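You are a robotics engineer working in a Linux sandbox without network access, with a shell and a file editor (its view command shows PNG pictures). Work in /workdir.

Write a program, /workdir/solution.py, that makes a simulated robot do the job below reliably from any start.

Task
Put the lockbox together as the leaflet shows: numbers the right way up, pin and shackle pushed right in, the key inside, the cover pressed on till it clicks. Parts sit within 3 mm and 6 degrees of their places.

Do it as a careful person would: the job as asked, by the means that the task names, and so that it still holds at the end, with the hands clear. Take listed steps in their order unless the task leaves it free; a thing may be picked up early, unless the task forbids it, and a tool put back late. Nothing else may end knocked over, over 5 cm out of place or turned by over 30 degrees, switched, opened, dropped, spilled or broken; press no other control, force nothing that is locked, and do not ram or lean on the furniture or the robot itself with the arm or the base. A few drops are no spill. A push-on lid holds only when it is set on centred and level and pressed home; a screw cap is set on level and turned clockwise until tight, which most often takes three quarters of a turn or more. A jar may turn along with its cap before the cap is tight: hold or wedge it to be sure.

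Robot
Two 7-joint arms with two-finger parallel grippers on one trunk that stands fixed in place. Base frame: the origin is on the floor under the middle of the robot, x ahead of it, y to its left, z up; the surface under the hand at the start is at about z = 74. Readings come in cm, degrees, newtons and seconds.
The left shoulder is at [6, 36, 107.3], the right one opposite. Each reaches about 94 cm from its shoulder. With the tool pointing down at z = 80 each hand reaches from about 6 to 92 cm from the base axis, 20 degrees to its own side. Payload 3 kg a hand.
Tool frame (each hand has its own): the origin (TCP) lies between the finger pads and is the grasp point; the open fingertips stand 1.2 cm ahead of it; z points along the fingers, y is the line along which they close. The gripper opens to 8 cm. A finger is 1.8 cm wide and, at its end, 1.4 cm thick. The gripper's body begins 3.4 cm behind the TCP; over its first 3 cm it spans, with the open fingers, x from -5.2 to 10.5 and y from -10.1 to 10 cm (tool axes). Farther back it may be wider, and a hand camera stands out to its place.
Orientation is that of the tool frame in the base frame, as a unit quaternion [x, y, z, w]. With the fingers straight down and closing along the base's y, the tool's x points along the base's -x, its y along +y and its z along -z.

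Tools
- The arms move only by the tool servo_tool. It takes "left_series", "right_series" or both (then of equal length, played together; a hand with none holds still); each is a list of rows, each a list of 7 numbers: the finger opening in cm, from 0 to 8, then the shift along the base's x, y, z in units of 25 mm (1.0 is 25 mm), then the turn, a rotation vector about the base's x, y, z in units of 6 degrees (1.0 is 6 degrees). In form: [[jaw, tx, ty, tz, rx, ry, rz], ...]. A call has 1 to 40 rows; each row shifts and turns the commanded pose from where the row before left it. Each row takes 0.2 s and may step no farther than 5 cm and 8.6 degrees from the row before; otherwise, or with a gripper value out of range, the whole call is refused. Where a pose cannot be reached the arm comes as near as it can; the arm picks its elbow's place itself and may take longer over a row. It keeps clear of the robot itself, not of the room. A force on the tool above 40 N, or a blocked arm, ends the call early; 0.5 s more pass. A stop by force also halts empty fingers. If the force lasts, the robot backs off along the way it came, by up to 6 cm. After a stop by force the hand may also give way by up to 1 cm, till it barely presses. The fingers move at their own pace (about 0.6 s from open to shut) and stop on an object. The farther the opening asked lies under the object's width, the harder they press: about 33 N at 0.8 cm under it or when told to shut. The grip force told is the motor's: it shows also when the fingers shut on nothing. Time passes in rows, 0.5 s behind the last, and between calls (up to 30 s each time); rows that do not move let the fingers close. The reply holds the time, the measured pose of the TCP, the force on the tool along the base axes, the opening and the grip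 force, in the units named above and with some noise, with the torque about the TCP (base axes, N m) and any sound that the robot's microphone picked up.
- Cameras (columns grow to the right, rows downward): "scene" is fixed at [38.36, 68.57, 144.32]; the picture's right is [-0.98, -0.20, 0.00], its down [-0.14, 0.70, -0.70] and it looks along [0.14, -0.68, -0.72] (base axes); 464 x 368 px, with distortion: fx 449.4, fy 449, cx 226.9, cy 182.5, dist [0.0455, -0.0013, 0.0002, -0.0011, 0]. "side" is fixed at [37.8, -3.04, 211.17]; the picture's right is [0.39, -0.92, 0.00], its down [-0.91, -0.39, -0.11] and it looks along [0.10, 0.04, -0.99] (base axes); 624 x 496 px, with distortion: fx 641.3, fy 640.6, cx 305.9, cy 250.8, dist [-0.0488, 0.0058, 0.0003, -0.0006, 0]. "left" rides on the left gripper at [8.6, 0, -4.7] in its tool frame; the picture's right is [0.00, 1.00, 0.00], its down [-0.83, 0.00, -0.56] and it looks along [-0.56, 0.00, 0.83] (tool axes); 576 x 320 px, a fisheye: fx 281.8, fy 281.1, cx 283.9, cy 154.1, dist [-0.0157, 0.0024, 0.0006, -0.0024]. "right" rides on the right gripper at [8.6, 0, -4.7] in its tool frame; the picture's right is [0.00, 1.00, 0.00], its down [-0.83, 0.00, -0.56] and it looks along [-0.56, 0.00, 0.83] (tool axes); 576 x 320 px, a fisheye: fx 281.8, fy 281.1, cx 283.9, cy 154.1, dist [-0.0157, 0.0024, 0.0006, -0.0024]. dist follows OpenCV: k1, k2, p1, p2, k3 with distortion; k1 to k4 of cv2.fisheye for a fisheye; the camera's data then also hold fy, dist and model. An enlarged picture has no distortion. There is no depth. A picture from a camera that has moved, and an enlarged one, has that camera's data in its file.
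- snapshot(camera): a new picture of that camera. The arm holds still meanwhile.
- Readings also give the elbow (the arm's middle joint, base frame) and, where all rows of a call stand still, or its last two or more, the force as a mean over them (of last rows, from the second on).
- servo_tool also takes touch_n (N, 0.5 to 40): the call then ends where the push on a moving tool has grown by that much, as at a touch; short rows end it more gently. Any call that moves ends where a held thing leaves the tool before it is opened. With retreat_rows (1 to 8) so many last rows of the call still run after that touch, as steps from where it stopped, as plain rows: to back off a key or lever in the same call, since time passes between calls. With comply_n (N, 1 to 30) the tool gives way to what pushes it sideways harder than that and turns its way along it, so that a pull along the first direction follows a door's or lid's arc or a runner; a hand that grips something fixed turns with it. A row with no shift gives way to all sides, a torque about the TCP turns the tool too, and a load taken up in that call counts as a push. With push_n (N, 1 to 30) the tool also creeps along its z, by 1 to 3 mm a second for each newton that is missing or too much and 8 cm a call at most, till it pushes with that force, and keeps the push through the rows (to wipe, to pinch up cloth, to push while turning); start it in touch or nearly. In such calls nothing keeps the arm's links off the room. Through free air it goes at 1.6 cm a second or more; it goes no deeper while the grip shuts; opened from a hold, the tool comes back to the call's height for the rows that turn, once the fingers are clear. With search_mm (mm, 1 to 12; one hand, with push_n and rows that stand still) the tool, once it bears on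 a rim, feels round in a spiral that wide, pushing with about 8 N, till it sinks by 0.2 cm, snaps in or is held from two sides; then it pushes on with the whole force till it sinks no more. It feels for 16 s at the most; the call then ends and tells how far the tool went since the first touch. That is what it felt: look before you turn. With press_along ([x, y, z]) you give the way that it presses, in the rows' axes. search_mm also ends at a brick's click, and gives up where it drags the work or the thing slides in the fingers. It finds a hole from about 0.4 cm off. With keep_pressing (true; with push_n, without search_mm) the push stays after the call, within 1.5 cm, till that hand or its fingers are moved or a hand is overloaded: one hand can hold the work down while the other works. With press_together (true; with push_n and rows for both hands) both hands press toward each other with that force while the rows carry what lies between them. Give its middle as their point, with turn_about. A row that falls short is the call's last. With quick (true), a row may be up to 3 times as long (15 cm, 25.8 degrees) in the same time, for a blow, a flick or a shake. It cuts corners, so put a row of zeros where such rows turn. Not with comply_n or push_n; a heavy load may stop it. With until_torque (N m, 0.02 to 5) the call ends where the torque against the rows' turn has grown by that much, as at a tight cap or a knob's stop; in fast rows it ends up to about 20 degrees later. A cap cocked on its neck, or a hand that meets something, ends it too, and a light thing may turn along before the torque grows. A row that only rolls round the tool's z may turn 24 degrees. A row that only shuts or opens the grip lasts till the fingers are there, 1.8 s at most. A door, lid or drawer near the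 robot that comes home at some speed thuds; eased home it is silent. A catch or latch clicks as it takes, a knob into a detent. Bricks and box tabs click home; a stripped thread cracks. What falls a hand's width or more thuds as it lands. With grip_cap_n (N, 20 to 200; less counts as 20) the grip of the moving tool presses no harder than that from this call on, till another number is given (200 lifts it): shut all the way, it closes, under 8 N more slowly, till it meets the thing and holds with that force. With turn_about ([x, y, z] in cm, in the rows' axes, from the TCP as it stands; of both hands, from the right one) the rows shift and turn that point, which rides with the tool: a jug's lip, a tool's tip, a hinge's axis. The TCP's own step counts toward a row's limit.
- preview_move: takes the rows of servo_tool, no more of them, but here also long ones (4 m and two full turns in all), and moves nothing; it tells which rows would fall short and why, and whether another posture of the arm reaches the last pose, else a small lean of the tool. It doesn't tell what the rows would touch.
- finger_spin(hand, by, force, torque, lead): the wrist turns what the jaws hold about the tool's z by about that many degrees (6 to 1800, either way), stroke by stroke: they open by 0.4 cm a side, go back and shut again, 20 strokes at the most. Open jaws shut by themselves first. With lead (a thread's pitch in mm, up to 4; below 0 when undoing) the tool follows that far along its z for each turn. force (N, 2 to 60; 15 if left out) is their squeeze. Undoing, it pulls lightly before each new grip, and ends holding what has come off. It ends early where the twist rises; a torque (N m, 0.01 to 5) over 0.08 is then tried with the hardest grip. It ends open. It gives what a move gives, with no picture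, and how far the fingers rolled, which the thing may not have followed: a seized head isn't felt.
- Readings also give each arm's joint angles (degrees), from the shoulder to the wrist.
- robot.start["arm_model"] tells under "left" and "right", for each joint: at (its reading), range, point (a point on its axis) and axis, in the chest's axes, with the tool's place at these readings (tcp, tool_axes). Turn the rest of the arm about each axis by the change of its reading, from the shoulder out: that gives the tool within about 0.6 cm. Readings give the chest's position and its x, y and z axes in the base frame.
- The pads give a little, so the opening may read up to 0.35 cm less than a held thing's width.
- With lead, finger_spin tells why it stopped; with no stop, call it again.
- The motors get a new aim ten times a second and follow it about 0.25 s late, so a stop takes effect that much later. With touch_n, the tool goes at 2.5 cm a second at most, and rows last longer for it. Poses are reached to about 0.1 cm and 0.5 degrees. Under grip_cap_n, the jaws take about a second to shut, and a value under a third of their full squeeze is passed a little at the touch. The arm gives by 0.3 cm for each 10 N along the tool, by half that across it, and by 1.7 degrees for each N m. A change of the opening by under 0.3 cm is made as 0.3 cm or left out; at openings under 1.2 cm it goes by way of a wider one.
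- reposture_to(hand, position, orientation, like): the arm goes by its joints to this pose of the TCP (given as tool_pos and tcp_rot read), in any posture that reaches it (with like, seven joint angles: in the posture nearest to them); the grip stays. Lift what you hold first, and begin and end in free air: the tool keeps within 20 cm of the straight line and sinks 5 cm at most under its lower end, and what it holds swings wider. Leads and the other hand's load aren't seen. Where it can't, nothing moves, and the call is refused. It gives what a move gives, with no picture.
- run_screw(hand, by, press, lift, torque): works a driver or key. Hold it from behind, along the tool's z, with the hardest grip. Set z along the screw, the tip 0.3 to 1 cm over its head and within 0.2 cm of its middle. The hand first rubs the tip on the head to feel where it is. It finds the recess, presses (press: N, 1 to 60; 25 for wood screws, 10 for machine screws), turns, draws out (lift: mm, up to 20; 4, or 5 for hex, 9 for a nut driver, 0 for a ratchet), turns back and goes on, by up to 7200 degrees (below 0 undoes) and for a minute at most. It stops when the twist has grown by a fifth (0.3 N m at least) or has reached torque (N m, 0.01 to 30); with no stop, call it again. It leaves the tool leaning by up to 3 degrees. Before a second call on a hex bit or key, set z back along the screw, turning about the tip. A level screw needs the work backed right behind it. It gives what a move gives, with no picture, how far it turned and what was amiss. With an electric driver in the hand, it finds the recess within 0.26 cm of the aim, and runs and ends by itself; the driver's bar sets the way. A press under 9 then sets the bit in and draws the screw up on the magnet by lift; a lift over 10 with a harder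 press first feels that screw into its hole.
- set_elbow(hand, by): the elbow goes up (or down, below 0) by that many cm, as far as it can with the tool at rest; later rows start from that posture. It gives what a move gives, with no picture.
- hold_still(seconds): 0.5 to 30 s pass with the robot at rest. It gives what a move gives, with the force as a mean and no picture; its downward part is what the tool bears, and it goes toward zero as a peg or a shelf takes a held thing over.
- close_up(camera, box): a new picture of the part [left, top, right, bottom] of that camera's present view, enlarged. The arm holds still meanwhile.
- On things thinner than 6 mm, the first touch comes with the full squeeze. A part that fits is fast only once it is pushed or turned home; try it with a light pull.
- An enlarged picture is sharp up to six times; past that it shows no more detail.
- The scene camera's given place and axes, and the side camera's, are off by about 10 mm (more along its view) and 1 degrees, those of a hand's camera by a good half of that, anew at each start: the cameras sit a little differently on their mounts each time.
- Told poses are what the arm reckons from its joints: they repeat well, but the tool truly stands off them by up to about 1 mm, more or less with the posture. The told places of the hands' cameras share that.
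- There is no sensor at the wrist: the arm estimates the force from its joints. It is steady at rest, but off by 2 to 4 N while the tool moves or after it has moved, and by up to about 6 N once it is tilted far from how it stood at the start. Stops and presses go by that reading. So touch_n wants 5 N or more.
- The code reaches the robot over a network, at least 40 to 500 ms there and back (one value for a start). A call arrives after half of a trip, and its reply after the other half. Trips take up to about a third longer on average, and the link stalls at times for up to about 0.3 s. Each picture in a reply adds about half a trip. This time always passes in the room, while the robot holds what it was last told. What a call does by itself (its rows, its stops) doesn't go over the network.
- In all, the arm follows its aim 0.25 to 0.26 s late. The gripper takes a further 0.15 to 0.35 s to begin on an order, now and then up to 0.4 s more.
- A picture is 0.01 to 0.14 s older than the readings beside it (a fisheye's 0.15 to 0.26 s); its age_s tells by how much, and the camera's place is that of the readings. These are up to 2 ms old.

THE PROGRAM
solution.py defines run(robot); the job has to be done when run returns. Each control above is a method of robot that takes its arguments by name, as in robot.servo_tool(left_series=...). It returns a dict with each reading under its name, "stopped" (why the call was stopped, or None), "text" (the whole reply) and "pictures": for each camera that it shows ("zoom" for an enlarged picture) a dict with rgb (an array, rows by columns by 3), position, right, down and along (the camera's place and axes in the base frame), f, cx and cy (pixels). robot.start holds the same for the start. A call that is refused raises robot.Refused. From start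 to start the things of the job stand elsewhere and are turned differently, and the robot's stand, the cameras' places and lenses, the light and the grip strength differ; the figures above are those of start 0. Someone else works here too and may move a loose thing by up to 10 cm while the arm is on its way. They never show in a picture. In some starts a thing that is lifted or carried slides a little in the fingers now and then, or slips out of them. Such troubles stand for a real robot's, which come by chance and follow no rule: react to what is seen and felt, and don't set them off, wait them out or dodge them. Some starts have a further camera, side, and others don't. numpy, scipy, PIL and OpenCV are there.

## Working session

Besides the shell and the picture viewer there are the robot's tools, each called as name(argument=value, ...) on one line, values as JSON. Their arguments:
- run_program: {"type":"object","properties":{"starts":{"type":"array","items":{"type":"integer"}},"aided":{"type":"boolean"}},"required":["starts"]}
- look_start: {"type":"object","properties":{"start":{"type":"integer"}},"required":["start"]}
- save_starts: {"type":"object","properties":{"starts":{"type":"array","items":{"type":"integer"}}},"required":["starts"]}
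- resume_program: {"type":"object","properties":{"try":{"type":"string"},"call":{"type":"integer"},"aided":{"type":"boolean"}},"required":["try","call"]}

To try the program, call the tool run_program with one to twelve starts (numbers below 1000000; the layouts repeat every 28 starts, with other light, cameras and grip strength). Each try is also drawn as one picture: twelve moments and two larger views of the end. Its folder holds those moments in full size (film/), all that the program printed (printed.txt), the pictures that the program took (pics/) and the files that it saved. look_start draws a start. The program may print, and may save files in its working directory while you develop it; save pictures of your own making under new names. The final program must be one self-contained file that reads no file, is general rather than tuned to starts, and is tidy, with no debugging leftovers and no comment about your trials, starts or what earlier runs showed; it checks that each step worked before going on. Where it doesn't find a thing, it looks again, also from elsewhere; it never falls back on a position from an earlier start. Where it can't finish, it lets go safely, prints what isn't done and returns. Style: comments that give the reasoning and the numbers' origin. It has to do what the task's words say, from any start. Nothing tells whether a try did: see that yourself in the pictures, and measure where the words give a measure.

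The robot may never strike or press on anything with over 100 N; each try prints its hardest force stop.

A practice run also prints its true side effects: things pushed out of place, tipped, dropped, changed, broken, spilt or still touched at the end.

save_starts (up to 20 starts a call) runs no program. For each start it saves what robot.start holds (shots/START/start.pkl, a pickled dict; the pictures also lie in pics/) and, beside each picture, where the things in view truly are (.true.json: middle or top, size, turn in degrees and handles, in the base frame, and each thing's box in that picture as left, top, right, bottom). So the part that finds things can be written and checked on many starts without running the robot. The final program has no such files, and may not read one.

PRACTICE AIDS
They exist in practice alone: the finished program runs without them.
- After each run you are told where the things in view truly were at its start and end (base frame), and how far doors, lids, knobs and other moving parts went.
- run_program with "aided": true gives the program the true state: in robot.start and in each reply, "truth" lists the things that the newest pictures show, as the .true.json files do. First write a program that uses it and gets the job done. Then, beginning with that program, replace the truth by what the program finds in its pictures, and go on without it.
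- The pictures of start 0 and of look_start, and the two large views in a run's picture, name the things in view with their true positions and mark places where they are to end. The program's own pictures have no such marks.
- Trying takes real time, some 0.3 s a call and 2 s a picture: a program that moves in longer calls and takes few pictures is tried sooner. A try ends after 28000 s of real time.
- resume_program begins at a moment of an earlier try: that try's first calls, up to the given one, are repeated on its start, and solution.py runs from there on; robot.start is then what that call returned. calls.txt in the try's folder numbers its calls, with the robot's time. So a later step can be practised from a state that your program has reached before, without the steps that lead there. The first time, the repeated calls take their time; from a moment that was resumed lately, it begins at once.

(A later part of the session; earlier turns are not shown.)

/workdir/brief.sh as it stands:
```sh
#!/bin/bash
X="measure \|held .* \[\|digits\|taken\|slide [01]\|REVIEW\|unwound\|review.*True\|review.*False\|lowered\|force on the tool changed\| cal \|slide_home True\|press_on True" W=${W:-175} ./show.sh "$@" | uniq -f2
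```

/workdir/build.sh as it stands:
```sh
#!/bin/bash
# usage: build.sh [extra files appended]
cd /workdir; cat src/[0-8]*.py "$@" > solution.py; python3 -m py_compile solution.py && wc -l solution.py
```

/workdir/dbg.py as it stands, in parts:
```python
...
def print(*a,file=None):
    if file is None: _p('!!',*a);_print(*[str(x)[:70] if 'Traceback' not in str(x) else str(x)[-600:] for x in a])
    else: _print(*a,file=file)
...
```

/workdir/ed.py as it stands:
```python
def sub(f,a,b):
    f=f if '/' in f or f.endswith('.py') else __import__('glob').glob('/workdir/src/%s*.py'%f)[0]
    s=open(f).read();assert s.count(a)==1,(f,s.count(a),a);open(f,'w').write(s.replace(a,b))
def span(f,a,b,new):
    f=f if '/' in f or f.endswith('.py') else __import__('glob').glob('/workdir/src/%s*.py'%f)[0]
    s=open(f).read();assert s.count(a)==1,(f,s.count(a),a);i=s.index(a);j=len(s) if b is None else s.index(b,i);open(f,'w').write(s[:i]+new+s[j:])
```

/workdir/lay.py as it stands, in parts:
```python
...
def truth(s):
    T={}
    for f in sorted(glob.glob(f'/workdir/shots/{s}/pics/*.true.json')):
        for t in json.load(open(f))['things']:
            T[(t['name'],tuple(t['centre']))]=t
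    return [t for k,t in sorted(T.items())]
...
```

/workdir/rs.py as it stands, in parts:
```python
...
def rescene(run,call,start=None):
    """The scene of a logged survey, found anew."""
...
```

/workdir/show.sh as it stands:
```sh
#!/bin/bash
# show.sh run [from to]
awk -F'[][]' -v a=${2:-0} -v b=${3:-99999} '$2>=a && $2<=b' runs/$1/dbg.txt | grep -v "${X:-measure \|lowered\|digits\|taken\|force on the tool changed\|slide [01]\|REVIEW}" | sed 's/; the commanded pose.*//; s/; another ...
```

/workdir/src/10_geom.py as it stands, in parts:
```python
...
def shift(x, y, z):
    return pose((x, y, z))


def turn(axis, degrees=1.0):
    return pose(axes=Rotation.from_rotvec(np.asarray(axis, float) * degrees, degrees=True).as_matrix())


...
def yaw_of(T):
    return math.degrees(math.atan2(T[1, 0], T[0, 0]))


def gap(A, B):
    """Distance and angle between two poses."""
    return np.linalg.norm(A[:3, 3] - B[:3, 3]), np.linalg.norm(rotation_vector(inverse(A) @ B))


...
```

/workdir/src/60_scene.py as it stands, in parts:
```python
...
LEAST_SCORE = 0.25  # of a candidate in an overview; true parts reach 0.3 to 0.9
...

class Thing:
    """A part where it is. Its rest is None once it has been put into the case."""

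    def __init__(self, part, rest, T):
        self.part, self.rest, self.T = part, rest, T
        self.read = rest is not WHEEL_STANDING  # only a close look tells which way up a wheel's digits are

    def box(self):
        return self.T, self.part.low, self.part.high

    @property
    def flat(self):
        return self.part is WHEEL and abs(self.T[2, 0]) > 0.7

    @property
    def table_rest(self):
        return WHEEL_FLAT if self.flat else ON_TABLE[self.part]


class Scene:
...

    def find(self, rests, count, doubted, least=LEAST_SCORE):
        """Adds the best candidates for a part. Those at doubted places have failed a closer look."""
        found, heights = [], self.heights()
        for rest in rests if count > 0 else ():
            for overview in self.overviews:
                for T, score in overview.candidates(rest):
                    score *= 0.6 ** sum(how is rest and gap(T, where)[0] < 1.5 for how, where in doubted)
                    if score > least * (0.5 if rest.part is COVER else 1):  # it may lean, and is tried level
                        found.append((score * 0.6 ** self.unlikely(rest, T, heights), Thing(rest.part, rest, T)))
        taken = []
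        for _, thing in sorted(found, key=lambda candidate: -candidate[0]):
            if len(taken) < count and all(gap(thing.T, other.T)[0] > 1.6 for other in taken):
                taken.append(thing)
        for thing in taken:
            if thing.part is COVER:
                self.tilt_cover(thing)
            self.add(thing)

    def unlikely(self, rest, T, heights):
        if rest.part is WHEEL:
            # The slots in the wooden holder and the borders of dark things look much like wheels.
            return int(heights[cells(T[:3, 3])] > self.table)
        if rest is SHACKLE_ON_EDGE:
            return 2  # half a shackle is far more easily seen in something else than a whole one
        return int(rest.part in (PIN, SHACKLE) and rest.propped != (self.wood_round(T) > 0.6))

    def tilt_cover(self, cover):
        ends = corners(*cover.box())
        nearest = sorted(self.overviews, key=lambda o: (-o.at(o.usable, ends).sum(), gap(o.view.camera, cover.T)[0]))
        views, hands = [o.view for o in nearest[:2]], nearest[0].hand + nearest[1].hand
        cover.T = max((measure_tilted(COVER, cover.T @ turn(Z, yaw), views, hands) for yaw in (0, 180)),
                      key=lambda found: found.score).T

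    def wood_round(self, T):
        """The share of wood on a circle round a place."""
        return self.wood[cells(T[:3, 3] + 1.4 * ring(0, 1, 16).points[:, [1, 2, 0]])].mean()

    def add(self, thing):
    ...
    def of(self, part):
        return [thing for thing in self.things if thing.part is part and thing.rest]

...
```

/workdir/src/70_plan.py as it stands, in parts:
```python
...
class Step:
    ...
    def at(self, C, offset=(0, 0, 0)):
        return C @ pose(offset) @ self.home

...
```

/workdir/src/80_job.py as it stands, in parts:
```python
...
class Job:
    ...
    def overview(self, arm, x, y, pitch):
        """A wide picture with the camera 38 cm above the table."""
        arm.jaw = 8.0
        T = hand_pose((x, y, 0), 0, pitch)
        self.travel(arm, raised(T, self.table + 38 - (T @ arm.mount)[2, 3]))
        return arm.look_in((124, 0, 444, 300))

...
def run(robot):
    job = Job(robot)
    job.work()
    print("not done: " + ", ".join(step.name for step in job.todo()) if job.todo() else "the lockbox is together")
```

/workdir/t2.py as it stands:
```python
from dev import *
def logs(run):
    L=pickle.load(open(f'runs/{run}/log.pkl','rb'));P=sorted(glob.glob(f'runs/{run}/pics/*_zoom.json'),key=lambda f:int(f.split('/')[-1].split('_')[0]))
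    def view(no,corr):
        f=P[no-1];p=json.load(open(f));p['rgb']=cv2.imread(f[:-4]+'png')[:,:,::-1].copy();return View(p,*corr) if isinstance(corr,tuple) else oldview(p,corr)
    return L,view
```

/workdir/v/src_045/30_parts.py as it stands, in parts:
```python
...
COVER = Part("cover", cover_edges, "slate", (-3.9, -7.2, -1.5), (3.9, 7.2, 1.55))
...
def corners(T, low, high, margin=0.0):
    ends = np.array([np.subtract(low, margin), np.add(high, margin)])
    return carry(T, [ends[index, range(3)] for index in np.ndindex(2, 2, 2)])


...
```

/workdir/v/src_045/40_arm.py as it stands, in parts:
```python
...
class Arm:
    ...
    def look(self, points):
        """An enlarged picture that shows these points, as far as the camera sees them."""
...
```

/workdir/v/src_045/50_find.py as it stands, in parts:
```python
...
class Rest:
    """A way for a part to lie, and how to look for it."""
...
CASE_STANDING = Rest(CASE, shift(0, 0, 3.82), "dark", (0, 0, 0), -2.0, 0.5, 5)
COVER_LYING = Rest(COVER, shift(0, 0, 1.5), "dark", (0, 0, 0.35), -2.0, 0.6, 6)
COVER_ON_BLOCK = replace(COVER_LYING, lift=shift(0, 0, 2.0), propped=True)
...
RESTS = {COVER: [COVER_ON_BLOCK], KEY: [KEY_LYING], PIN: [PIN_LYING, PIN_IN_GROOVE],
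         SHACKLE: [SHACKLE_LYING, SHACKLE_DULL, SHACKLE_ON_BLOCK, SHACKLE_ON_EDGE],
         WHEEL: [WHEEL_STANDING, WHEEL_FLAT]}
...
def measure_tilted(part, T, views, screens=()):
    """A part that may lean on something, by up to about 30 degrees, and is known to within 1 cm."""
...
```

```bash
cd /workdir && python3 - <<'EOF'
from ed import *
span('60','    def find(self, rests','    def unlikely(','''    def find(self, rests, count, doubted, least=LEAST_SCORE):
        """Adds the best candidates for a part. Those at doubted places have failed a closer look."""
        found, heights = [], self.heights()
        for rest in rests if count > 0 else ():
            candidates = [candidate for overview in self.overviews for candidate in overview.candidates(rest)]
            if rest.part is COVER:
                # It is looked for level, and then fits only faintly if it leans.
                candidates = [self.tilted_cover(T) for T, _ in best_apart(candidates, 4)]
            for T, score in candidates:
                score *= 0.6 ** sum(how is rest and gap(T, where)[0] < 1.5 for how, where in doubted)
                if score > least:
                    found.append((T, score * 0.6 ** self.unlikely(rest, T, heights), rest))
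        for T, _, rest in best_apart(found, count):
            self.add(Thing(rest.part, rest, T))

''')
span('60','    def tilt_cover(self','    def wood_round(','''    def tilted_cover(self, T):
        ends = corners(T, COVER.low, COVER.high)
        nearest = sorted(self.overviews, key=lambda o: (-o.at(o.usable, ends).sum(), gap(o.view.camera, T)[0]))
        views, hands = [o.view for o in nearest[:2]], nearest[0].hand + nearest[1].hand
        return max((measure_tilted(COVER, T @ turn(Z, yaw), views, hands) for yaw in (0, 180)),
                   key=lambda found: found.score)

''')
sub('60','''class Thing:
''','''def best_apart(candidates, count):
    """The best of some poses with scores, but no two in one place."""
    best = []
    for candidate in sorted(candidates, key=lambda candidate: -candidate[1]):
        if len(best) < count and all(gap(candidate[0], other[0])[0] > 1.6 for other in best):
            best.append(candidate)
    return best


class Thing:
''')
EOF
cat > t71.py <<'EOF'
from rs import *
import time
_t=Scene.tilted_cover
def tc(s,T):
    t=time.time();f=_t(s,T);print('   ',T[:2,3].round(1),'%d'%yaw_of(T),'-> %.2f'%f.score,f.T[:3,3].round(1),'%d'%yaw_of(f.T),'tilt %d'%np.degrees(np.arccos(f.T[2,2])),'%.1fs'%(time.time()-t));return f
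Scene.tilted_cover=tc
for a in sys.argv[1:]:
    run,*call=a.split(':');L,_=logs(run)
    for c in [int(call[0])] if call else [e['call'] for e in L if e['kind']=='survey'][:1]:
        print(run,c,[(t['centre'],t['yaw'],t['tilt']) for t in truth(int(run.split('start')[1])%28) if t['name']=='lockbox cover']);rescene(run,c)
EOF
export OMP_NUM_THREADS=1; python3 t71.py 048_start80:389 046_start52 048_start80 > v/o1.txt & python3 t71.py 048_start57 048_start58 046_start53 > v/o2.txt; wait; cat v/o1.txt v/o2.txt
```

```text
048_start80 389 [([80.1, 20.2, 76.2], -160.0, 25)]
    [80.5 20.2] -159 -> 0.91 [80.2 20.2 76. ] -159 tilt 24 1.2s
    [78.7 23.4] 62 -> 0.39 [78.1 23.5 76.6] 54 tilt 31 1.1s
case(54.7 1.9 129) cover(80.2 20.2 -159) key(77.0 -3.1 -47) pin(72.1 -39.9 165) shackle(79.5 -18.1 -116) wheel(78.0 6.6 8)
046_start52 64 [([80.1, 20.2, 76.2], -160.0, 25)]
    [75.5  9.2] 110 -> 0.25 [76.5  9.5 77.1] -69 tilt 39 1.1s
    [78.6 22.7] 105 -> 0.37 [78.2 22.7 75.9] -69 tilt 31 1.0s
    [82.2 10.8] -3 -> 0.16 [83.1 11.7 76.2] -7 tilt 23 1.0s
    [77.2 24.4] -137 -> 0.30 [78.2 24.1 75.9] 35 tilt 20 1.1s
case(54.9 1.9 129) cover(78.2 22.7 -69) key(77.0 -3.2 -49) pin(72.1 -40.0 165) shackle(79.5 -18.2 -116) wheel(74.6 8.6 4) wheel(78.8 -27.3 -6) wheel(47.9 -25.3 91)
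048_start80 75 [([80.1, 20.2, 76.2], -160.0, 25)]
    [80.5 20.3] -160 -> 0.91 [80.3 20.2 75.9] -159 tilt 24 1.1s
    [79.4 22.3] 154 -> 0.39 [78.9 21.4 75.7] 158 tilt 34 1.1s
    [80.3 12.3] 12 -> 0.24 [81.1 13.4 75.8] -169 tilt 14 1.1s
    [83.7 12.6] 43 -> 0.29 [83.4 13.1 75.9] -153 tilt 24 1.1s
case(54.8 1.9 129) cover(80.3 20.2 -159) key(77.1 -3.1 -46) pin(72.2 -40.0 165) shackle(79.6 -18.2 -116) wheel(74.4 8.6 8) wheel(78.9 -27.2 172) wheel(47.7 -25.2 86)
048_start57 77 [([52.2, 30.1, 75.6], 22.0, 1)]
    [51.8 30.1] 23 -> 0.99 [52.2 30.1 75.5] 22 tilt 0 1.1s
case(69.4 14.2 98) cover(52.2 30.1 22) pin(40.5 -11.7 48) shackle(76.9 -5.0 -76) wheel(62.7 4.3 28) wheel(68.0 2.7 12) wheel(71.2 -17.5 60)
048_start58 81 [([63.4, 20.9, 75.2], 79.0, 5)]
    [63.1 20.4] 76 -> 0.94 [63.3 20.8 75. ] 78 tilt 5 1.2s
case(64.1 7.1 -59) cover(63.3 20.8 78) key(50.1 16.5 66) pin(54.7 -29.0 93) shackle(70.7 -12.2 -99) wheel(41.6 -15.0 0) wheel(50.8 9.8 22) wheel(37.0 3.3 29)
046_start53 70 [([69.1, 25.1, 76.6], 3.0, 11)]
    [69.2 25.4] -1 -> 0.81 [69.  25.  76.6] 2 tilt 10 1.1s
case(74.7 -2.7 -111) cover(69.0 25.0 2) key(61.4 10.5 -168) pin(60.1 -30.8 -79) shackle(76.0 -25.1 -73) wheel(46.8 -18.0 18) wheel(66.7 -15.4 89) wheel(52.0 -27.2 143)
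```

```bash
cd /workdir && python3 - <<'EOF'
from ed import *
sub('60','''                candidates = [self.tilted_cover(T) for T, _ in best_apart(candidates, 4)]
''','''                tilted = (self.tilted_cover(T) for T, _ in best_apart(candidates, 4))
                candidates = [candidate for candidate in tilted if candidate.score > COVER.seen]
''')
sub('50','''COVER_LYING = Rest(COVER, shift(0, 0, 1.5), "dark", (0, 0, 0.35), -2.0, 0.6, 6)''','''COVER_LYING = Rest(COVER, shift(0, 0, 1.5), "dark", (0, 4.3, 0.35), -1.5, 0.6, 6)  # its plain end''')
EOF
cat > t72.py <<'EOF'
from rs import *
import io,contextlib,multiprocessing as mp
for k in list(RESTS):
    if k is not COVER: del RESTS[k]
_t=Scene.tilted_cover;S=[]
def tc(s,T):
    f=_t(s,T);S.append('%.2f'%f.score);return f
Scene.tilted_cover=tc
def one(a):
    run,c=a;S.clear()
    with contextlib.redirect_stdout(io.StringIO()): sc,*_=rescene(run,c)
    t=[t for t in truth(int(run.split('start')[1])%28) if t['name']=='lockbox cover'][0];th=sc.of(COVER)
    return '%s %d tilt %d %s %s'%(run,c,t['tilt'],'off %.1f %d'%(np.linalg.norm(th[0].T[:2,3]-t['centre'][:2]),(yaw_of(th[0].T)-t['yaw']+180)%360-180) if th else 'MISSING',S)
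jobs=[]
for f in sorted(glob.glob('runs/04[2368]_*/log.pkl')):
    run=f.split('/')[1];L,_=logs(run);C=[e['call'] for e in L if e['kind']=='survey' and len(e['done'])<7]
    jobs+=[(run,c) for c in (C if int(run.split('start')[1])%28==24 else C[:1])]
with mp.Pool(2) as p:
    for s in p.imap(one,jobs): print(s,flush=True)
EOF
time OMP_NUM_THREADS=1 python3 t72.py
```

```text
042_start11 64 tilt 16 off 0.1 0 ['0.94', '0.24']
042_start12 61 tilt 16 off 0.1 0 ['0.98', '0.25', '0.23', '0.35']
042_start14 64 tilt 21 off 0.9 -156 ['0.48', '0.45', '0.24', '0.15']
042_start17 68 tilt 13 off 0.1 0 ['0.87', '0.41', '0.16', '0.15']
042_start21 59 tilt 5 off 0.1 0 ['0.90']
043_start43 62 tilt 15 off 0.1 0 ['0.89', '0.21']
043_start44 68 tilt 14 off 0.1 0 ['0.87', '0.23', '0.12', '0.08']
043_start46 67 tilt 11 off 0.1 0 ['0.97', '0.25']
043_start47 67 tilt 18 off 0.1 0 ['0.73', '0.13']
043_start48 62 tilt 14 off 0.2 0 ['0.92', '0.13', '0.09', '0.13']
043_start50 64 tilt 0 off 0.1 0 ['0.88', '0.17']
046_start51 64 tilt 16 off 0.1 0 ['0.97', '0.46', '0.13', '0.19']
046_start52 64 tilt 25 off 0.3 0 ['0.84', '0.34', '0.13', '0.23']
046_start52 289 tilt 25 off 0.1 1 ['0.77']
046_start52 445 tilt 25 off 0.1 1 ['0.85', '0.85', '0.30', '0.24']
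046_start52 529 tilt 25 off 1.4 5 ['0.52', '0.06']
046_start52 783 tilt 25 off 0.2 0 ['0.86', '0.30', '0.32', '0.14']
046_start52 832 tilt 25 off 0.1 1 ['0.84', '0.84', '0.46', '0.53']
046_start52 892 tilt 25 off 0.2 0 ['0.79', '0.24']
046_start52 971 tilt 25 off 0.2 0 ['0.81', '0.41', '0.14', '0.19']
046_start52 1028 tilt 25 off 0.1 1 ['0.85', '0.85', '0.20', '0.33']
046_start53 70 tilt 11 off 0.2 0 ['0.81']
046_start54 70 tilt 0 off 0.2 0 ['1.00', '0.31']
046_start55 70 tilt 13 off 0.3 0 ['0.96']
046_start56 62 tilt 14 off 0.1 0 ['0.90', '0.25', '0.17']
048_start57 77 tilt 1 off 0.1 0 ['0.99', '0.29', '0.24', '0.17']
048_start58 81 tilt 5 off 0.2 0 ['0.94', '0.17']
048_start59 82 tilt 20 off 0.2 0 ['0.83', '0.42']
048_start60 81 tilt 0 off 0.0 0 ['0.89', '0.18', '0.29']
048_start61 80 tilt 0 off 0.3 0 ['0.90', '0.35']
048_start80 75 tilt 25 off 0.2 0 ['0.69', '0.91', '0.25', '0.19']
048_start80 201 tilt 25 off 0.0 0 ['0.88', '0.34', '0.23', '0.22']
048_start80 389 tilt 25 off 0.1 0 ['0.91']
048_start80 527 tilt 25 off 0.1 0 ['0.90', '0.90', '0.23', '0.16']
048_start80 622 tilt 25 off 0.1 0 ['0.86', '0.27', '0.29', '0.27']
real	2m12.374s
user	4m9.838s
sys	0m4.383s
```

```bash
cd /workdir && python3 - <<'EOF'
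from ed import *
sub('50','''(0, 4.3, 0.35), -1.5, 0.6, 6)  # its plain end''','''(0, 0, 0.35), -1.4, 0.6, 6)''')
EOF
time OMP_NUM_THREADS=1 python3 t72.py
```

```text
042_start11 64 tilt 16 off 0.1 0 ['0.94', '0.36']
042_start12 61 tilt 16 off 0.1 0 ['0.98']
042_start14 64 tilt 21 off 0.1 0 ['0.91', '0.30', '0.01']
042_start17 68 tilt 13 off 0.1 0 ['0.87', '0.34', '0.26']
042_start21 59 tilt 5 off 0.1 0 ['0.90', '0.69']
043_start43 62 tilt 15 off 0.1 0 ['0.89']
043_start44 68 tilt 14 off 0.1 0 ['0.87']
043_start46 67 tilt 11 off 0.1 0 ['0.97']
043_start47 67 tilt 18 off 0.1 0 ['0.72']
043_start48 62 tilt 14 off 0.2 0 ['0.92']
043_start50 64 tilt 0 off 0.1 0 ['0.88']
046_start51 64 tilt 16 off 0.1 0 ['0.97']
046_start52 64 tilt 25 off 0.3 0 ['0.27', '0.84', '0.34', '0.31']
046_start52 289 tilt 25 off 0.1 1 ['0.77']
046_start52 445 tilt 25 off 0.1 1 ['0.85', '0.37', '0.50', '0.40']
046_start52 529 tilt 25 off 0.2 0 ['0.79']
046_start52 783 tilt 25 off 0.2 0 ['0.86', '0.33', '0.25']
046_start52 832 tilt 25 off 0.2 1 ['0.84', '0.84', '0.47', '0.34']
046_start52 892 tilt 25 off 0.2 0 ['0.79']
046_start52 971 tilt 25 off 0.2 0 ['0.81', '0.27', '0.37']
046_start52 1028 tilt 25 off 0.1 1 ['0.85', '0.85', '0.45', '0.51']
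046_start53 70 tilt 11 off 0.2 0 ['0.81']
046_start54 70 tilt 0 off 0.2 0 ['1.00']
046_start55 70 tilt 13 off 0.3 0 ['0.96']
046_start56 62 tilt 14 off 0.1 0 ['0.90', '0.33']
048_start57 77 tilt 1 off 0.1 0 ['0.99']
048_start58 81 tilt 5 off 0.2 0 ['0.94']
048_start59 82 tilt 20 off 0.2 0 ['0.83']
048_start60 81 tilt 0 off 0.0 0 ['0.89', '0.19']
048_start61 80 tilt 0 off 0.3 0 ['0.90', '0.36', '0.27']
048_start80 75 tilt 25 off 0.2 0 ['0.91', '0.28', '0.29']
048_start80 201 tilt 25 off 0.0 0 ['0.88', '0.88', '0.23', '0.42']
048_start80 389 tilt 25 off 0.1 0 ['0.91']
048_start80 527 tilt 25 off 0.1 0 ['0.87', '0.87', '0.25', '0.30']
048_start80 622 tilt 25 off 0.1 0 ['0.86', '0.80', '0.38', '0.40']
real	1m52.950s
user	3m35.652s
sys	0m3.668s
```

```bash
cd /workdir && cp -r src v/src_049 && ./build.sh dbg.py && awk 'length>120' src/*.py
```

```text
2217 solution.py
```

run_program(starts=[62,63,64,65,66,67])

```text
start 62: the program ran to its end; ended at 4223 s after 2866 calls; force stops 0; side effects: none; picture: runs/049_start62/film.png
truly, at the start (base frame, cm): lockbox case middle [75.2, 12.6, 75.9], turned 67.0 degrees; number wheel middle [46.0, -13.4, 75.5], turned 0.0 degrees; number wheel middle [59.9, 21.6, 75.5], turned -146.0 degrees; number wheel middle [76.2, -19.2, 75.5], turned -80.0 degrees; axle pin middle [64.5, -23.9, 74.5], turned 126.0 degrees; steel shackle middle [77.1, -7.7, 76.2], turned -98.0 degrees; door key middle [54.7, 27.9, 74.5], turned -12.0 degrees; lockbox cover middle [66.8, 37.2, 76.3], turned 157.0 degrees; wheel holder middle [61.0, -5.0, 74.8], turned -90.0 degrees; shackle block middle [75.8, -7.5, 74.9], turned -98.0 degrees; cover rest block middle [64.7, 43.7, 75.2], turned -100.0 degrees
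truly, at the end (base frame, cm): lockbox case middle [36.0, 6.1, 75.9], turned -52.0 degrees; number wheel middle [36.2, 6.2, 76.8], turned -52.0 degrees; number wheel middle [35.1, 7.6, 76.8], turned -52.0 degrees; number wheel middle [37.3, 4.8, 76.8], turned -52.0 degrees; axle pin middle [36.7, 5.5, 76.9], turned -52.0 degrees; steel shackle middle [35.9, -25.9, 74.4], turned 20.0 degrees; door key middle [54.7, 27.9, 74.5], turned -12.0 degrees; lockbox cover middle [46.1, 38.0, 75.2], turned 97.0 degrees; cover rest block middle [64.7, 43.8, 75.2], turned -100.0 degrees
the pin doesn't go in; looking again
the shackle isn't in the fingers as it was taken; looking again
the shackle isn't in the fingers as it was taken; looking again
the shackle isn't where it was seen; looking again
the shackle isn't where it was seen; looking again
the shackle has slid far in the fingers; looking again
the shackle isn't in the fingers as it was taken; looking again
the shackle isn't in the fingers as it was taken; looking again
the shackle isn't in the fingers as it was taken; looking again
the shackle isn't in the fingers as it was taken; looking again
the shackle isn't in the fingers as it was taken; looking again
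the shackle isn't where it was seen; looking again
the shackle isn't where it was seen; looking again
the shackle isn't where it was seen; looking again
the shackle isn't where it was seen; looking again
the shackle isn't where it was seen; looking again
the shackle isn't where it was seen; looking again
the shackle isn't where it was seen; looking again
the shackle isn't where it was seen; looking again
the shackle isn't where it was seen; looking again
there is no way to get at the shackle; looking again
the shackle isn't where it was seen; looking again
not done: shackle, key, cover

start 63: the program ran to its end; ended at 591 s after 418 calls; force stops 0; side effects: none; picture: runs/049_start63/film.png
truly, at the start (base frame, cm): lockbox case middle [42.6, -1.7, 75.9], turned 163.0 degrees; number wheel middle [42.0, -13.6, 75.5], turned 43.0 degrees; number wheel middle [72.0, 3.2, 75.5], turned 101.0 degrees; number wheel middle [72.2, 6.6, 75.5], turned 86.0 degrees; axle pin middle [60.9, -26.7, 74.5], turned -128.0 degrees; steel shackle middle [75.6, -7.8, 76.2], turned -71.0 degrees; door key middle [58.8, 14.7, 74.5], turned -86.0 degrees; lockbox cover middle [71.0, 29.1, 76.5], turned 78.0 degrees; wheel holder middle [61.0, -10.0, 74.8], turned -90.0 degrees; shackle block middle [74.4, -8.2, 74.9], turned -71.0 degrees; cover rest block middle [65.6, 30.6, 75.2], turned -82.0 degrees
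truly, at the end (base frame, cm): lockbox case middle [44.0, 0.3, 75.9], turned -152.0 degrees; number wheel middle [45.8, 1.0, 76.9], turned -152.0 degrees; number wheel middle [42.6, -0.7, 76.8], turned -152.0 degrees; number wheel middle [44.1, 0.1, 76.9], turned -152.0 degrees; axle pin middle [43.4, -0.2, 76.9], turned -152.0 degrees; steel shackle middle [48.1, -7.1, 76.0], turned -152.0 degrees; door key middle [41.6, 5.0, 76.5], turned -152.0 degrees; lockbox cover middle [44.0, 0.3, 77.9], turned -151.0 degrees
the lockbox is together

start 64: the program ran to its end; ended at 848 s after 602 calls; force stops 0; side effects: none; picture: runs/049_start64/film.png
truly, at the start (base frame, cm): lockbox case middle [75.0, -3.7, 75.9], turned 161.0 degrees; number wheel middle [65.0, 7.7, 75.5], turned 150.0 degrees; number wheel middle [82.3, -31.7, 75.5], turned -41.0 degrees; number wheel middle [62.8, -9.9, 75.5], turned -122.0 degrees; axle pin middle [68.0, -37.6, 74.5], turned 156.0 degrees; steel shackle middle [87.4, -21.3, 76.2], turned -86.0 degrees; door key middle [72.6, 9.4, 74.5], turned -21.0 degrees; lockbox cover middle [69.4, 26.1, 76.5], turned 123.0 degrees; wheel holder middle [66.0, -25.0, 74.8], turned -90.0 degrees; cover rest block middle [66.6, 22.6, 75.2], turned -97.0 degrees; leaflet middle [95.6, 6.4, 87.3], turned -84.0 degrees; shackle block middle [86.1, -21.4, 74.9], turned -86.0 degrees
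truly, at the end (base frame, cm): lockbox case middle [41.5, 2.6, 75.9], turned -49.0 degrees; number wheel middle [41.6, 2.7, 76.8], turned -49.0 degrees; number wheel middle [42.8, 1.4, 76.8], turned -49.0 degrees; number wheel middle [40.5, 4.1, 76.8], turned -49.0 degrees; axle pin middle [42.2, 2.0, 76.9], turned -49.0 degrees; steel shackle middle [47.9, 8.0, 76.0], turned -49.0 degrees; door key middle [37.7, -0.6, 76.5], turned -50.0 degrees; lockbox cover middle [41.5, 2.6, 77.9], turned -49.0 degrees
the pin has slid far in the fingers; looking again
the lockbox is together

start 65: the program ran to its end; ended at 1208 s after 943 calls; force stops 0; side effects: none; picture: runs/049_start65/film.png
truly, at the start (base frame, cm): lockbox case middle [49.8, 3.1, 75.9], turned -104.0 degrees; number wheel middle [65.1, 9.8, 75.5], turned -151.0 degrees; number wheel middle [68.9, 4.3, 75.5], turned 138.0 degrees; number wheel middle [67.7, -0.5, 75.5], turned 130.0 degrees; axle pin middle [56.4, -29.6, 74.5], turned -13.0 degrees; steel shackle middle [74.2, -13.0, 76.2], turned -87.0 degrees; door key middle [54.7, 17.2, 74.5], turned -65.0 degrees; lockbox cover middle [54.6, 23.6, 76.3], turned -34.0 degrees; cover rest block middle [56.1, 29.8, 75.2], turned -101.0 degrees; wheel holder middle [61.0, -15.0, 74.8], turned -90.0 degrees; shackle block middle [72.9, -13.0, 74.9], turned -87.0 degrees
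truly, at the end (base frame, cm): lockbox case middle [44.1, -14.0, 75.9], turned 107.0 degrees; number wheel middle [44.4, -15.8, 76.8], turned 107.0 degrees; number wheel middle [43.4, -12.3, 76.8], turned 107.0 degrees; number wheel middle [43.9, -14.0, 76.8], turned 107.0 degrees; axle pin middle [43.7, -13.1, 76.9], turned 107.0 degrees; steel shackle middle [36.0, -16.3, 76.0], turned 107.0 degrees; door key middle [54.7, 17.3, 74.5], turned -65.0 degrees; lockbox cover middle [54.5, 23.5, 76.3], turned -32.0 degrees; cover rest block middle [56.1, 29.8, 75.2], turned -102.0 degrees
the right hand has lost what it held; looking again
the shackle has slid far in the fingers; looking again
the left hand has lost what it held; looking again
the key is nowhere that a hand could take it
not done: key, cover

start 66: the program ran to its end; ended at 765 s after 581 calls; force stops 0; side effects: none; picture: runs/049_start66/film.png
truly, at the start (base frame, cm): lockbox case middle [42.7, -19.1, 75.9], turned 169.0 degrees; number wheel middle [57.5, -5.9, 75.5], turned -169.0 degrees; number wheel middle [49.9, -5.9, 75.5], turned -13.0 degrees; number wheel middle [50.9, -11.3, 75.5], turned -133.0 degrees; axle pin middle [32.3, -28.4, 74.5], turned 95.0 degrees; steel shackle middle [73.5, -14.8, 76.2], turned -92.0 degrees; door key middle [63.7, 10.0, 74.5], turned -35.0 degrees; lockbox cover middle [52.1, 20.9, 76.5], turned -100.0 degrees; cover rest block middle [52.1, 20.9, 75.2], turned -100.0 degrees; wheel holder middle [56.0, -25.0, 74.8], turned -90.0 degrees; shackle block middle [72.1, -14.7, 74.9], turned -92.0 degrees
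truly, at the end (base frame, cm): lockbox case middle [43.8, -0.2, 75.9], turned -41.0 degrees; number wheel middle [45.3, -1.2, 76.9], turned -41.0 degrees; number wheel middle [44.0, 0.0, 76.9], turned -41.0 degrees; number wheel middle [42.6, 1.1, 76.9], turned -41.0 degrees; axle pin middle [44.6, -0.6, 76.9], turned -41.0 degrees; steel shackle middle [49.4, 6.2, 76.0], turned -41.0 degrees; door key middle [40.5, -4.2, 76.5], turned -40.0 degrees; lockbox cover middle [43.8, -0.2, 77.9], turned -41.0 degrees; wheel holder middle [56.0, -25.0, 74.8], turned -90.0 degrees; cover rest block middle [52.1, 20.9, 75.2], turned -100.0 degrees
the key isn't where it was seen; looking again
the left hand has lost what it held; looking again
the lockbox is together

start 67: the program ran to its end; ended at 788 s after 554 calls; force stops 0; side effects: none; picture: runs/049_start67/film.png
truly, at the start (base frame, cm): lockbox case middle [58.7, 9.5, 75.9], turned -26.0 degrees; number wheel middle [68.9, 3.6, 75.5], turned 136.0 degrees; number wheel middle [73.8, 5.8, 75.5], turned 117.0 degrees; number wheel middle [78.7, -22.6, 75.5], turned 48.0 degrees; axle pin middle [46.8, -5.2, 74.5], turned -74.0 degrees; steel shackle middle [75.6, -11.3, 76.2], turned -96.0 degrees; door key middle [60.4, 24.2, 74.5], turned 171.0 degrees; lockbox cover middle [78.3, 31.1, 76.2], turned -45.0 degrees; wheel holder middle [61.0, -10.0, 74.8], turned -90.0 degrees; shackle block middle [74.2, -11.2, 74.9], turned -96.0 degrees; cover rest block middle [74.6, 36.0, 75.2], turned -77.0 degrees
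truly, at the end (base frame, cm): lockbox case middle [37.5, -4.3, 75.9], turned 4.0 degrees; number wheel middle [39.2, -4.0, 76.8], turned 4.0 degrees; number wheel middle [37.5, -4.1, 76.8], turned 4.0 degrees; number wheel middle [35.7, -4.2, 76.8], turned 4.0 degrees; axle pin middle [38.3, -4.0, 76.9], turned 4.0 degrees; steel shackle middle [36.8, 4.1, 76.0], turned 4.0 degrees; door key middle [38.0, -9.4, 76.5], turned 4.0 degrees; lockbox cover middle [37.5, -4.3, 77.9], turned 4.0 degrees
the left hand has lost what it held; looking again
the lockbox is together
```

```bash
cd /workdir && ./brief.sh 049_start62 | head -70; echo; ./brief.sh 049_start65 | tail -32
```

```text
[76] 108s table 74.020 [-1.6 -0.5  0.4]
[76] 108s SURVEY case(75.2 12.5 67) cover(66.9 37.3 157) key(54.7 27.9 -10) pin(64.5 -24.0 126) shackle(77.2 -7.6 -98) wheel(46.0 -13.4 0) wheel(76.1 -19.3 98) wheel(60.0 21.5
[76] 108s PLAN wheel 1 : case at [75.2 12.5] 67, left arm, cost 0.4 (grip 0 lean 0) -> [44.  0.] 37
[100] 178s PLAN wheel 1 : wheel at [60.  21.5] 33, left arm, cost 0.1 (grip 0 lean 0) 
[105] 185s PLAN wheel 1 : wheel at [60.  21.6] -145, left arm, cost 0.1 (grip 0 lean 0) 
[140] 236s PLAN wheel 2 : wheel at [ 46.  -13.4] 0, right arm, cost 0.1 (grip 0 lean 0) 
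[180] 296s PLAN wheel 3 : wheel at [ 76.1 -19.3] 98, right arm, cost 0.4 (grip 0 lean 0) 
[185] 303s PLAN wheel 3 : wheel at [ 76.2 -19.3] -80, right arm, cost 0.4 (grip 0 lean 0) 
[219] 351s PLAN pin : pin at [ 64.5 -24. ] 126, right arm, cost 0.2 (grip 0 lean 0) 
[248] 394s   slide_home False [ 7.05  0.05 -0.03 -0.06 -0.25 -0.01] [ 0.1 -0.6  1.2]
[265] 415s   slide_home False [ 7.01  0.05  0.06  0.05 -0.28 -0.06] [ 0.5  0.7 -0.8]
[283] 438s   slide_home False [ 6.5   0.06 -0.19 -0.02 -0.14  0.34] [ 0.6 -1.1  2.8]
[300] 459s   slide_home False [6.97 0.08 0.04 0.33 0.21 0.12] [-0.3  0.2  1.7]
[315] 478s   slide_home False [ 7.04 -0.08 -0.    0.15 -0.09 -0.09] [-1.6  3.3  0.8]
[332] 500s   slide_home False [ 7.03 -0.05  0.28 -0.08 -0.12  0.12] [-0.9  1.5 -2.2]
[348] 520s   slide_home False [ 6.56  0.04 -0.25  0.22 -0.01 -0.06] [3.7 3.2 2.2]
[350] 523s !! the pin doesn't go in; looking again
[426] 619s SURVEY case(42.9 -0.8 37) cover(66.9 37.3 157) key(54.8 27.9 -10) pin(64.6 -24.1 126) shackle(77.2 -7.7 -98)
[426] 619s PLAN pin : pin at [ 64.6 -24.1] 126, right arm, cost 0.2 (grip 0 lean 0) 
[473] 700s PLAN shackle : shackle at [77.2 -7.7] -98, right arm, cost 0.5 (grip 0 lean 0) 
[588] 871s   FALLEN shackle 0.59 3 [77.37 -7.62 76.1 ] [-0.  0.] off [-0.02 -0.07  1.69]
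[588] 871s SURVEY case(42.5 -1.0 37) cover(67.0 37.3 157) key(54.8 27.9 -11) shackle(77.4 -7.6 -98)
[588] 871s PLAN shackle : shackle at [77.4 -7.6] -98, right arm, cost 1.1 (grip 0 lean 0) -> [ 50. -14.] 36
[611] 918s PLAN shackle : shackle at [ 50. -14.] 36, right arm, cost 0.1 (grip 0 lean 0) 
[717] 1053s SURVEY case(42.4 -0.9 37) cover(66.9 37.3 157) key(54.8 27.9 -10) shackle(39.6 -13.3 36)
[717] 1053s PLAN shackle : shackle at [ 39.6 -13.3] 36, left arm, cost 1.8 (grip 1 lean 0) -> [ 48. -14.] -68
[725] 1082s !! the shackle isn't where it was seen; looking again
[816] 1193s SURVEY case(42.4 -0.9 38) cover(66.9 37.3 157) key(54.9 27.9 -10) shackle(39.0 -14.1 37)
[816] 1193s PLAN shackle : shackle at [ 39.  -14.1] 37, right arm, cost 0.3 (grip 0 lean 0) 
[829] 1227s !! the shackle isn't where it was seen; looking again
[934] 1362s SURVEY case(42.4 -0.9 38) cover(66.9 37.3 157) key(54.9 27.9 -10) shackle(39.5 -13.3 37)
[934] 1362s PLAN shackle : shackle at [ 39.5 -13.3] 37, right arm, cost 2.8 (grip 2 lean 11) -> [ 48. -14.] -67
[956] 1411s PLAN shackle : shackle at [ 48. -14.] -67, right arm, cost 0.1 (grip 0 lean 0) 
[972] 1434s !! the shackle has slid far in the fingers; looking again
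[1077] 1572s SURVEY case(42.4 -0.9 37) cover(66.9 37.3 157) key(54.8 27.9 -10) shackle(47.8 -13.6 -65)
[1077] 1572s PLAN shackle : shackle at [ 47.8 -13.6] -65, right arm, cost 0.1 (grip 0 lean 0) 
[1183] 1722s SURVEY case(42.4 -1.0 37) cover(66.9 37.3 157) key(54.7 27.9 -10) shackle(48.6 -12.9 -65)
[1183] 1722s PLAN shackle : shackle at [ 48.6 -12.9] -65, right arm, cost 0.1 (grip 0 lean 0) 
[1289] 1872s SURVEY case(42.4 -0.9 37) cover(66.9 37.3 157) key(54.7 27.9 -10) shackle(48.6 -13.0 -65)
[1289] 1872s PLAN shackle : shackle at [ 48.6 -13. ] -65, right arm, cost 0.1 (grip 0 lean 0) 
[1400] 2033s SURVEY case(42.4 -0.9 38) cover(66.9 37.3 157) key(54.8 27.9 -10) shackle(47.8 -13.5 -63)
[1400] 2033s PLAN shackle : shackle at [ 47.8 -13.5] -63, right arm, cost 0.1 (grip 0 lean 0) 
[1515] 2201s SURVEY case(42.4 -0.9 38) cover(66.9 37.3 157) key(54.8 27.9 -10) shackle(48.3 -13.1 -61)
[1515] 2201s PLAN shackle : shackle at [ 48.3 -13.1] -61, right arm, cost 5.7 (grip 5 lean 35) -> [ 50. -14.] 28
[1540] 2260s PLAN shackle : shackle at [ 50. -14.] 28, right arm, cost 0.1 (grip 0 lean 0) 
[1658] 2419s SURVEY case(42.6 -1.0 37) cover(67.0 37.3 157) key(54.8 27.9 -11) shackle(36.3 -25.2 18)
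[1658] 2419s PLAN shackle : shackle at [ 36.3 -25.2] 18, left arm, cost 0.7 (grip 0 lean 0) -> [ 48. -14.] -56
[1667] 2451s !! the shackle isn't where it was seen; looking again
[1740] 2534s SURVEY case(42.4 -0.9 37) cover(66.9 37.3 157) key(54.8 27.9 -10) shackle(36.3 -25.3 19)
[1740] 2534s PLAN shackle : shackle at [ 36.3 -25.3] 19, left arm, cost 0.7 (grip 0 lean 0) -> [ 48. -14.] -55
[1748] 2563s !! the shackle isn't where it was seen; looking again
[1818] 2643s SURVEY case(42.4 -0.9 38) cover(66.9 37.3 157) key(54.9 27.8 -10) shackle(46.3 -0.5 35)
[1818] 2643s PLAN shackle : case at [42.4 -0.9] 38, right arm, cost 3.1 (grip 2 lean 0) -> [38.  8.] 128
[1846] 2703s PLAN shackle : shackle at [46.3 -0.5] 35, right arm, cost 0.2 (grip 0 lean 0) 
[1856] 2725s !! the shackle isn't where it was seen; looking again
[1933] 2814s SURVEY case(38.0 8.1 127) cover(66.9 37.4 157) key(54.8 27.9 -10) shackle(35.7 -25.8 19)
[1933] 2814s PLAN shackle : shackle at [ 35.7 -25.8] 19, left arm, cost 0.5 (grip 0 lean 0) 
[1942] 2851s !! the shackle isn't where it was seen; looking again
[2034] 2982s   FALLEN shackle 0.23 3 [61.5  43.62 76.45] [ 2. -2.] off [ 4.51 -0.45  2.04]
[2034] 2982s !! the shackle isn't where it was seen; looking again
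[2101] 3066s SURVEY case(38.0 8.1 127) cover(66.9 37.3 157) key(54.8 27.9 -10)
[2174] 3170s SURVEY case(38.0 8.1 127) cover(66.9 37.4 157) key(54.7 27.9 -10) shackle(36.3 -25.1 18)
[2174] 3170s PLAN shackle : shackle at [ 36.3 -25.1] 18, left arm, cost 0.5 (grip 0 lean 0) 
[2184] 3207s !! the shackle isn't where it was seen; looking again
[2259] 3297s SURVEY case(38.0 8.1 127) cover(66.9 37.3 157) key(54.8 28.0 -10) shackle(35.7 -25.9 19)
[2259] 3297s PLAN shackle : shackle at [ 35.7 -25.9] 19, left arm, cost 0.5 (grip 0 lean 0) 
[2267] 3332s !! the shackle isn't where it was seen; looking again
[2359] 3461s   FALLEN shackle 0.19 3 [59.64  4.73 76.85] [-23.   1.] off [ 3.44 -0.72  2.44]
[2359] 3461s !! the shackle isn't where it was seen; looking again
[2442] 3585s   FALLEN shackle 0.15 3 [64.38 -1.46 74.27] [-15.  15.] off [-0.48  1.5  -0.14]

[100] 161s PLAN wheel 1 : wheel at [65.   9.7] 25, left arm, cost 0.3 (grip 0 lean 0) 
[104] 166s PLAN wheel 1 : wheel at [65.   9.7] -150, left arm, cost 0.3 (grip 0 lean 0) 
[134] 207s PLAN wheel 2 : wheel at [67.5 -0.5] 131, right arm, cost 0.4 (grip 0 lean 0) 
[143] 221s PLAN wheel 2 : wheel at [67.6 -0.5] 130, right arm, cost 0.4 (grip 0 lean 0) 
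[173] 258s PLAN wheel 3 : wheel at [68.8  4.2] 133, right arm, cost 0.4 (grip 0 lean 0) 
[177] 263s PLAN wheel 3 : wheel at [68.8  4.4] 137, left arm, cost 0.4 (grip 0 lean 0) 
[218] 318s PLAN pin : pin at [ 56.5 -29.6] -13, right arm, cost 0.1 (grip 0 lean 0) 
[272] 384s PLAN shackle : shackle at [ 74.3 -12.8] -86, right arm, cost 0.6 (grip 0 lean 0) 
[287] 405s !! the right hand has lost what it held; looking again
[338] 457s    preview right (row 6: the arm is stretched; short by 3.4 cm and 3.0 degrees; no clear posture reaches the last pose from here; it does with the tool turned by [1
[339] 457s    preview right (row 15: the arm is stretched; short by 0.7 cm and 0.0 degrees; no clear posture reaches the last pose from here; it does with the tool turned by [
[340] 457s    preview right (row 18: the arm is stretched; short by 0.8 cm and 0.0 degrees; no clear posture reaches the last pose from here; it does with the tool turned by [
[341] 457s    preview right (row 19: the arm is stretched; short by 0.7 cm and 0.0 degrees; no clear posture reaches the last pose from here; it does with the tool turned by [
[342] 457s    preview right (row 21: the arm is stretched; short by 0.5 cm and 0.0 degrees; no clear posture reaches the last pose from here; it does with the tool turned by [
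[364] 480s SURVEY case(43.8 0.2 -58) cover(54.5 23.5 -33) shackle(62.9 0.1 -61)
[364] 480s PLAN shackle : shackle at [62.9  0.1] -61, left arm, cost 0.4 (grip 0 lean 0) 
[389] 526s !! the shackle has slid far in the fingers; looking again
[469] 611s SURVEY case(43.7 0.1 -58) cover(54.5 23.6 -33) shackle(62.9 -0.2 -62)
[469] 611s PLAN shackle : shackle at [62.9 -0.2] -62, left arm, cost 0.4 (grip 0 lean 0) 
[583] 758s    preview right (row 7: the arm is stretched; short by 2.2 cm and 2.0 degrees; no clear posture reaches the last pose from here; it does with the tool turned by [2
[584] 758s    preview right (row 17: the arm is stretched; short by 1.3 cm and 0.0 degrees; no clear posture reaches the last pose from here; it does with the tool turned by [
[586] 758s    preview right (row 21: the arm is stretched; short by 1.4 cm and 0.0 degrees; no clear posture reaches the last pose from here; it does with the tool turned by [
[587] 758s    preview right (row 21: the arm is stretched; short by 1.3 cm and 0.0 degrees; no clear posture reaches the last pose from here; it does with the tool turned by [
[597] 769s SURVEY case(43.4 -0.1 -58) cover(54.5 23.5 -33)
[616] 800s !! the left hand has lost what it held; looking again
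[681] 874s SURVEY case(43.4 0.0 -58) cover(54.5 23.4 -32)
[785] 1012s SURVEY case(44.1 -13.9 106) cover(54.5 23.4 -32)
[855] 1092s SURVEY case(44.0 -14.0 106) cover(54.5 23.4 -32)
[939] 1196s SURVEY case(44.0 -13.9 106) cover(54.5 23.4 -32)
[939] 1196s !! the key is nowhere that a hand could take it
[943] 1208s !! not done: key, cover
[943] 1208s real 584s pics 195
```

```bash
cd /workdir && X="zzz" ./show.sh 049_start62 473 500;  X="zzz" ./show.sh 049_start62 611 640; X=zzz ./show.sh 049_start62 717 726; ls runs/049_start62/n4[789]* runs/049_start62/n6[123]* runs/049_start62/n72*; cat mont.py
```

```text
[473] 700s   digits 0.60
[473] 700s   digits 0.84
[473] 700s   digits -0.20
[473] 700s   review wheel 3 True 
[473] 700s REVIEW done: 4
[473] 700s PLAN shackle : shackle at [77.2 -7.7] -98, right arm, cost 0.5 (grip 0 lean 0) 
[476] 706s   measure shackle 0.59 [-0.01 -0.05 -0.   -0.04]
[479] 708s   measure shackle 0.64 [-0.01  0.01  0.02 -0.02]
[483] 715s   lowered [-0.03  0.03  0.  ] [-1.3 -0.3  2.2] rows left None
[487] 720s   taken, width 5.08
[492] 730s   held shackle 0.43 [-0.11  0.05  0.05  0.26 -0.2   0.01]
[492] 730s !! the shackle isn't in the fingers as it was taken; looking again
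[497] 741s    stop stopped in row 18 (right hand): the force on the tool changed by as much as was asked; the []
[497] 746s   lowered [0.09 0.01 0.06] [0.1 0.  2.1] rows left None
[611] 918s PLAN shackle : shackle at [ 50. -14.] 36, right arm, cost 0.1 (grip 0 lean 0) 
[615] 921s   measure shackle 0.43 [-0.12 -0.26  0.    0.44]
[617] 923s   measure shackle 0.40 [ 0.11  0.08 -0.01 -3.45]
[621] 929s   lowered [0.01 0.04 0.03] [-1.5  0.4  1.7] rows left None
[625] 935s   taken, width 5.1
[630] 943s   held shackle 0.42 [-0.1   0.02  0.06 -0.11 -0.03 -1.78]
[630] 943s !! the shackle isn't in the fingers as it was taken; looking again
[632] 943s    stop stopped in row 13 (right hand): the held thing left the tool
[638] 958s   unwound right [-9.3, -49.1, -10.9, 164.7, -9.2, 63.8, -12.6]
[717] 1053s   review shackle False 
[717] 1053s REVIEW done: 4
[717] 1053s SURVEY case(42.4 -0.9 37) cover(66.9 37.3 157) key(54.8 27.9 -10) shackle(39.6 -13.3 36)
[717] 1053s PLAN shackle : shackle at [ 39.6 -13.3] 36, left arm, cost 1.8 (grip 1 lean 0) -> [ 48. -14.] -68
[725] 1082s   measure shackle 0.30 [-0.78 -0.2   0.   -4.23]
[725] 1082s !! the shackle isn't where it was seen; looking again
runs/049_start62/n470_review.jpg
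runs/049_start62/n471_review.jpg
runs/049_start62/n472_review.jpg
runs/049_start62/n473_review.jpg
runs/049_start62/n476_shackle.jpg
runs/049_start62/n479_shackle.jpg
runs/049_start62/n492_held.jpg
runs/049_start62/n615_shackle.jpg
runs/049_start62/n617_shackle.jpg
runs/049_start62/n630_held.jpg
runs/049_start62/n725_shackle.jpg
import sys,cv2,numpy as np
def mont(files,out,n=3,size=None):
    ims=[cv2.imread(f) if isinstance(f,str) else f for f in files]
    if size: ims=[cv2.resize(i,None,fx=size/i.shape[1],fy=size/i.shape[1],interpolation=cv2.INTER_AREA if size<i.shape[1] else cv2.INTER_CUBIC) for i in ims]
    H=max(i.shape[0] for i in ims);W=max(i.shape[1] for i in ims)
    n=min(n,len(ims))
    M=np.zeros((H*((len(ims)+n-1)//n),W*n,3),np.uint8)
    for k,i in enumerate(ims): M[k//n*H:k//n*H+i.shape[0],k%n*W:k%n*W+i.shape[1]]=i
    cv2.imwrite(out,M)
if __name__=='__main__':
    mont(sys.argv[4:],sys.argv[1],int(sys.argv[2]),int(sys.argv[3]))
```

```bash
cd /workdir && R=runs/049_start62; python3 mont.py v/a.png 3 600 $R/n476_shackle.jpg $R/n492_held.jpg $R/n615_shackle.jpg $R/n630_held.jpg $R/n725_shackle.jpg $(ls $R/n1667*)
```

```text
(no output)
```

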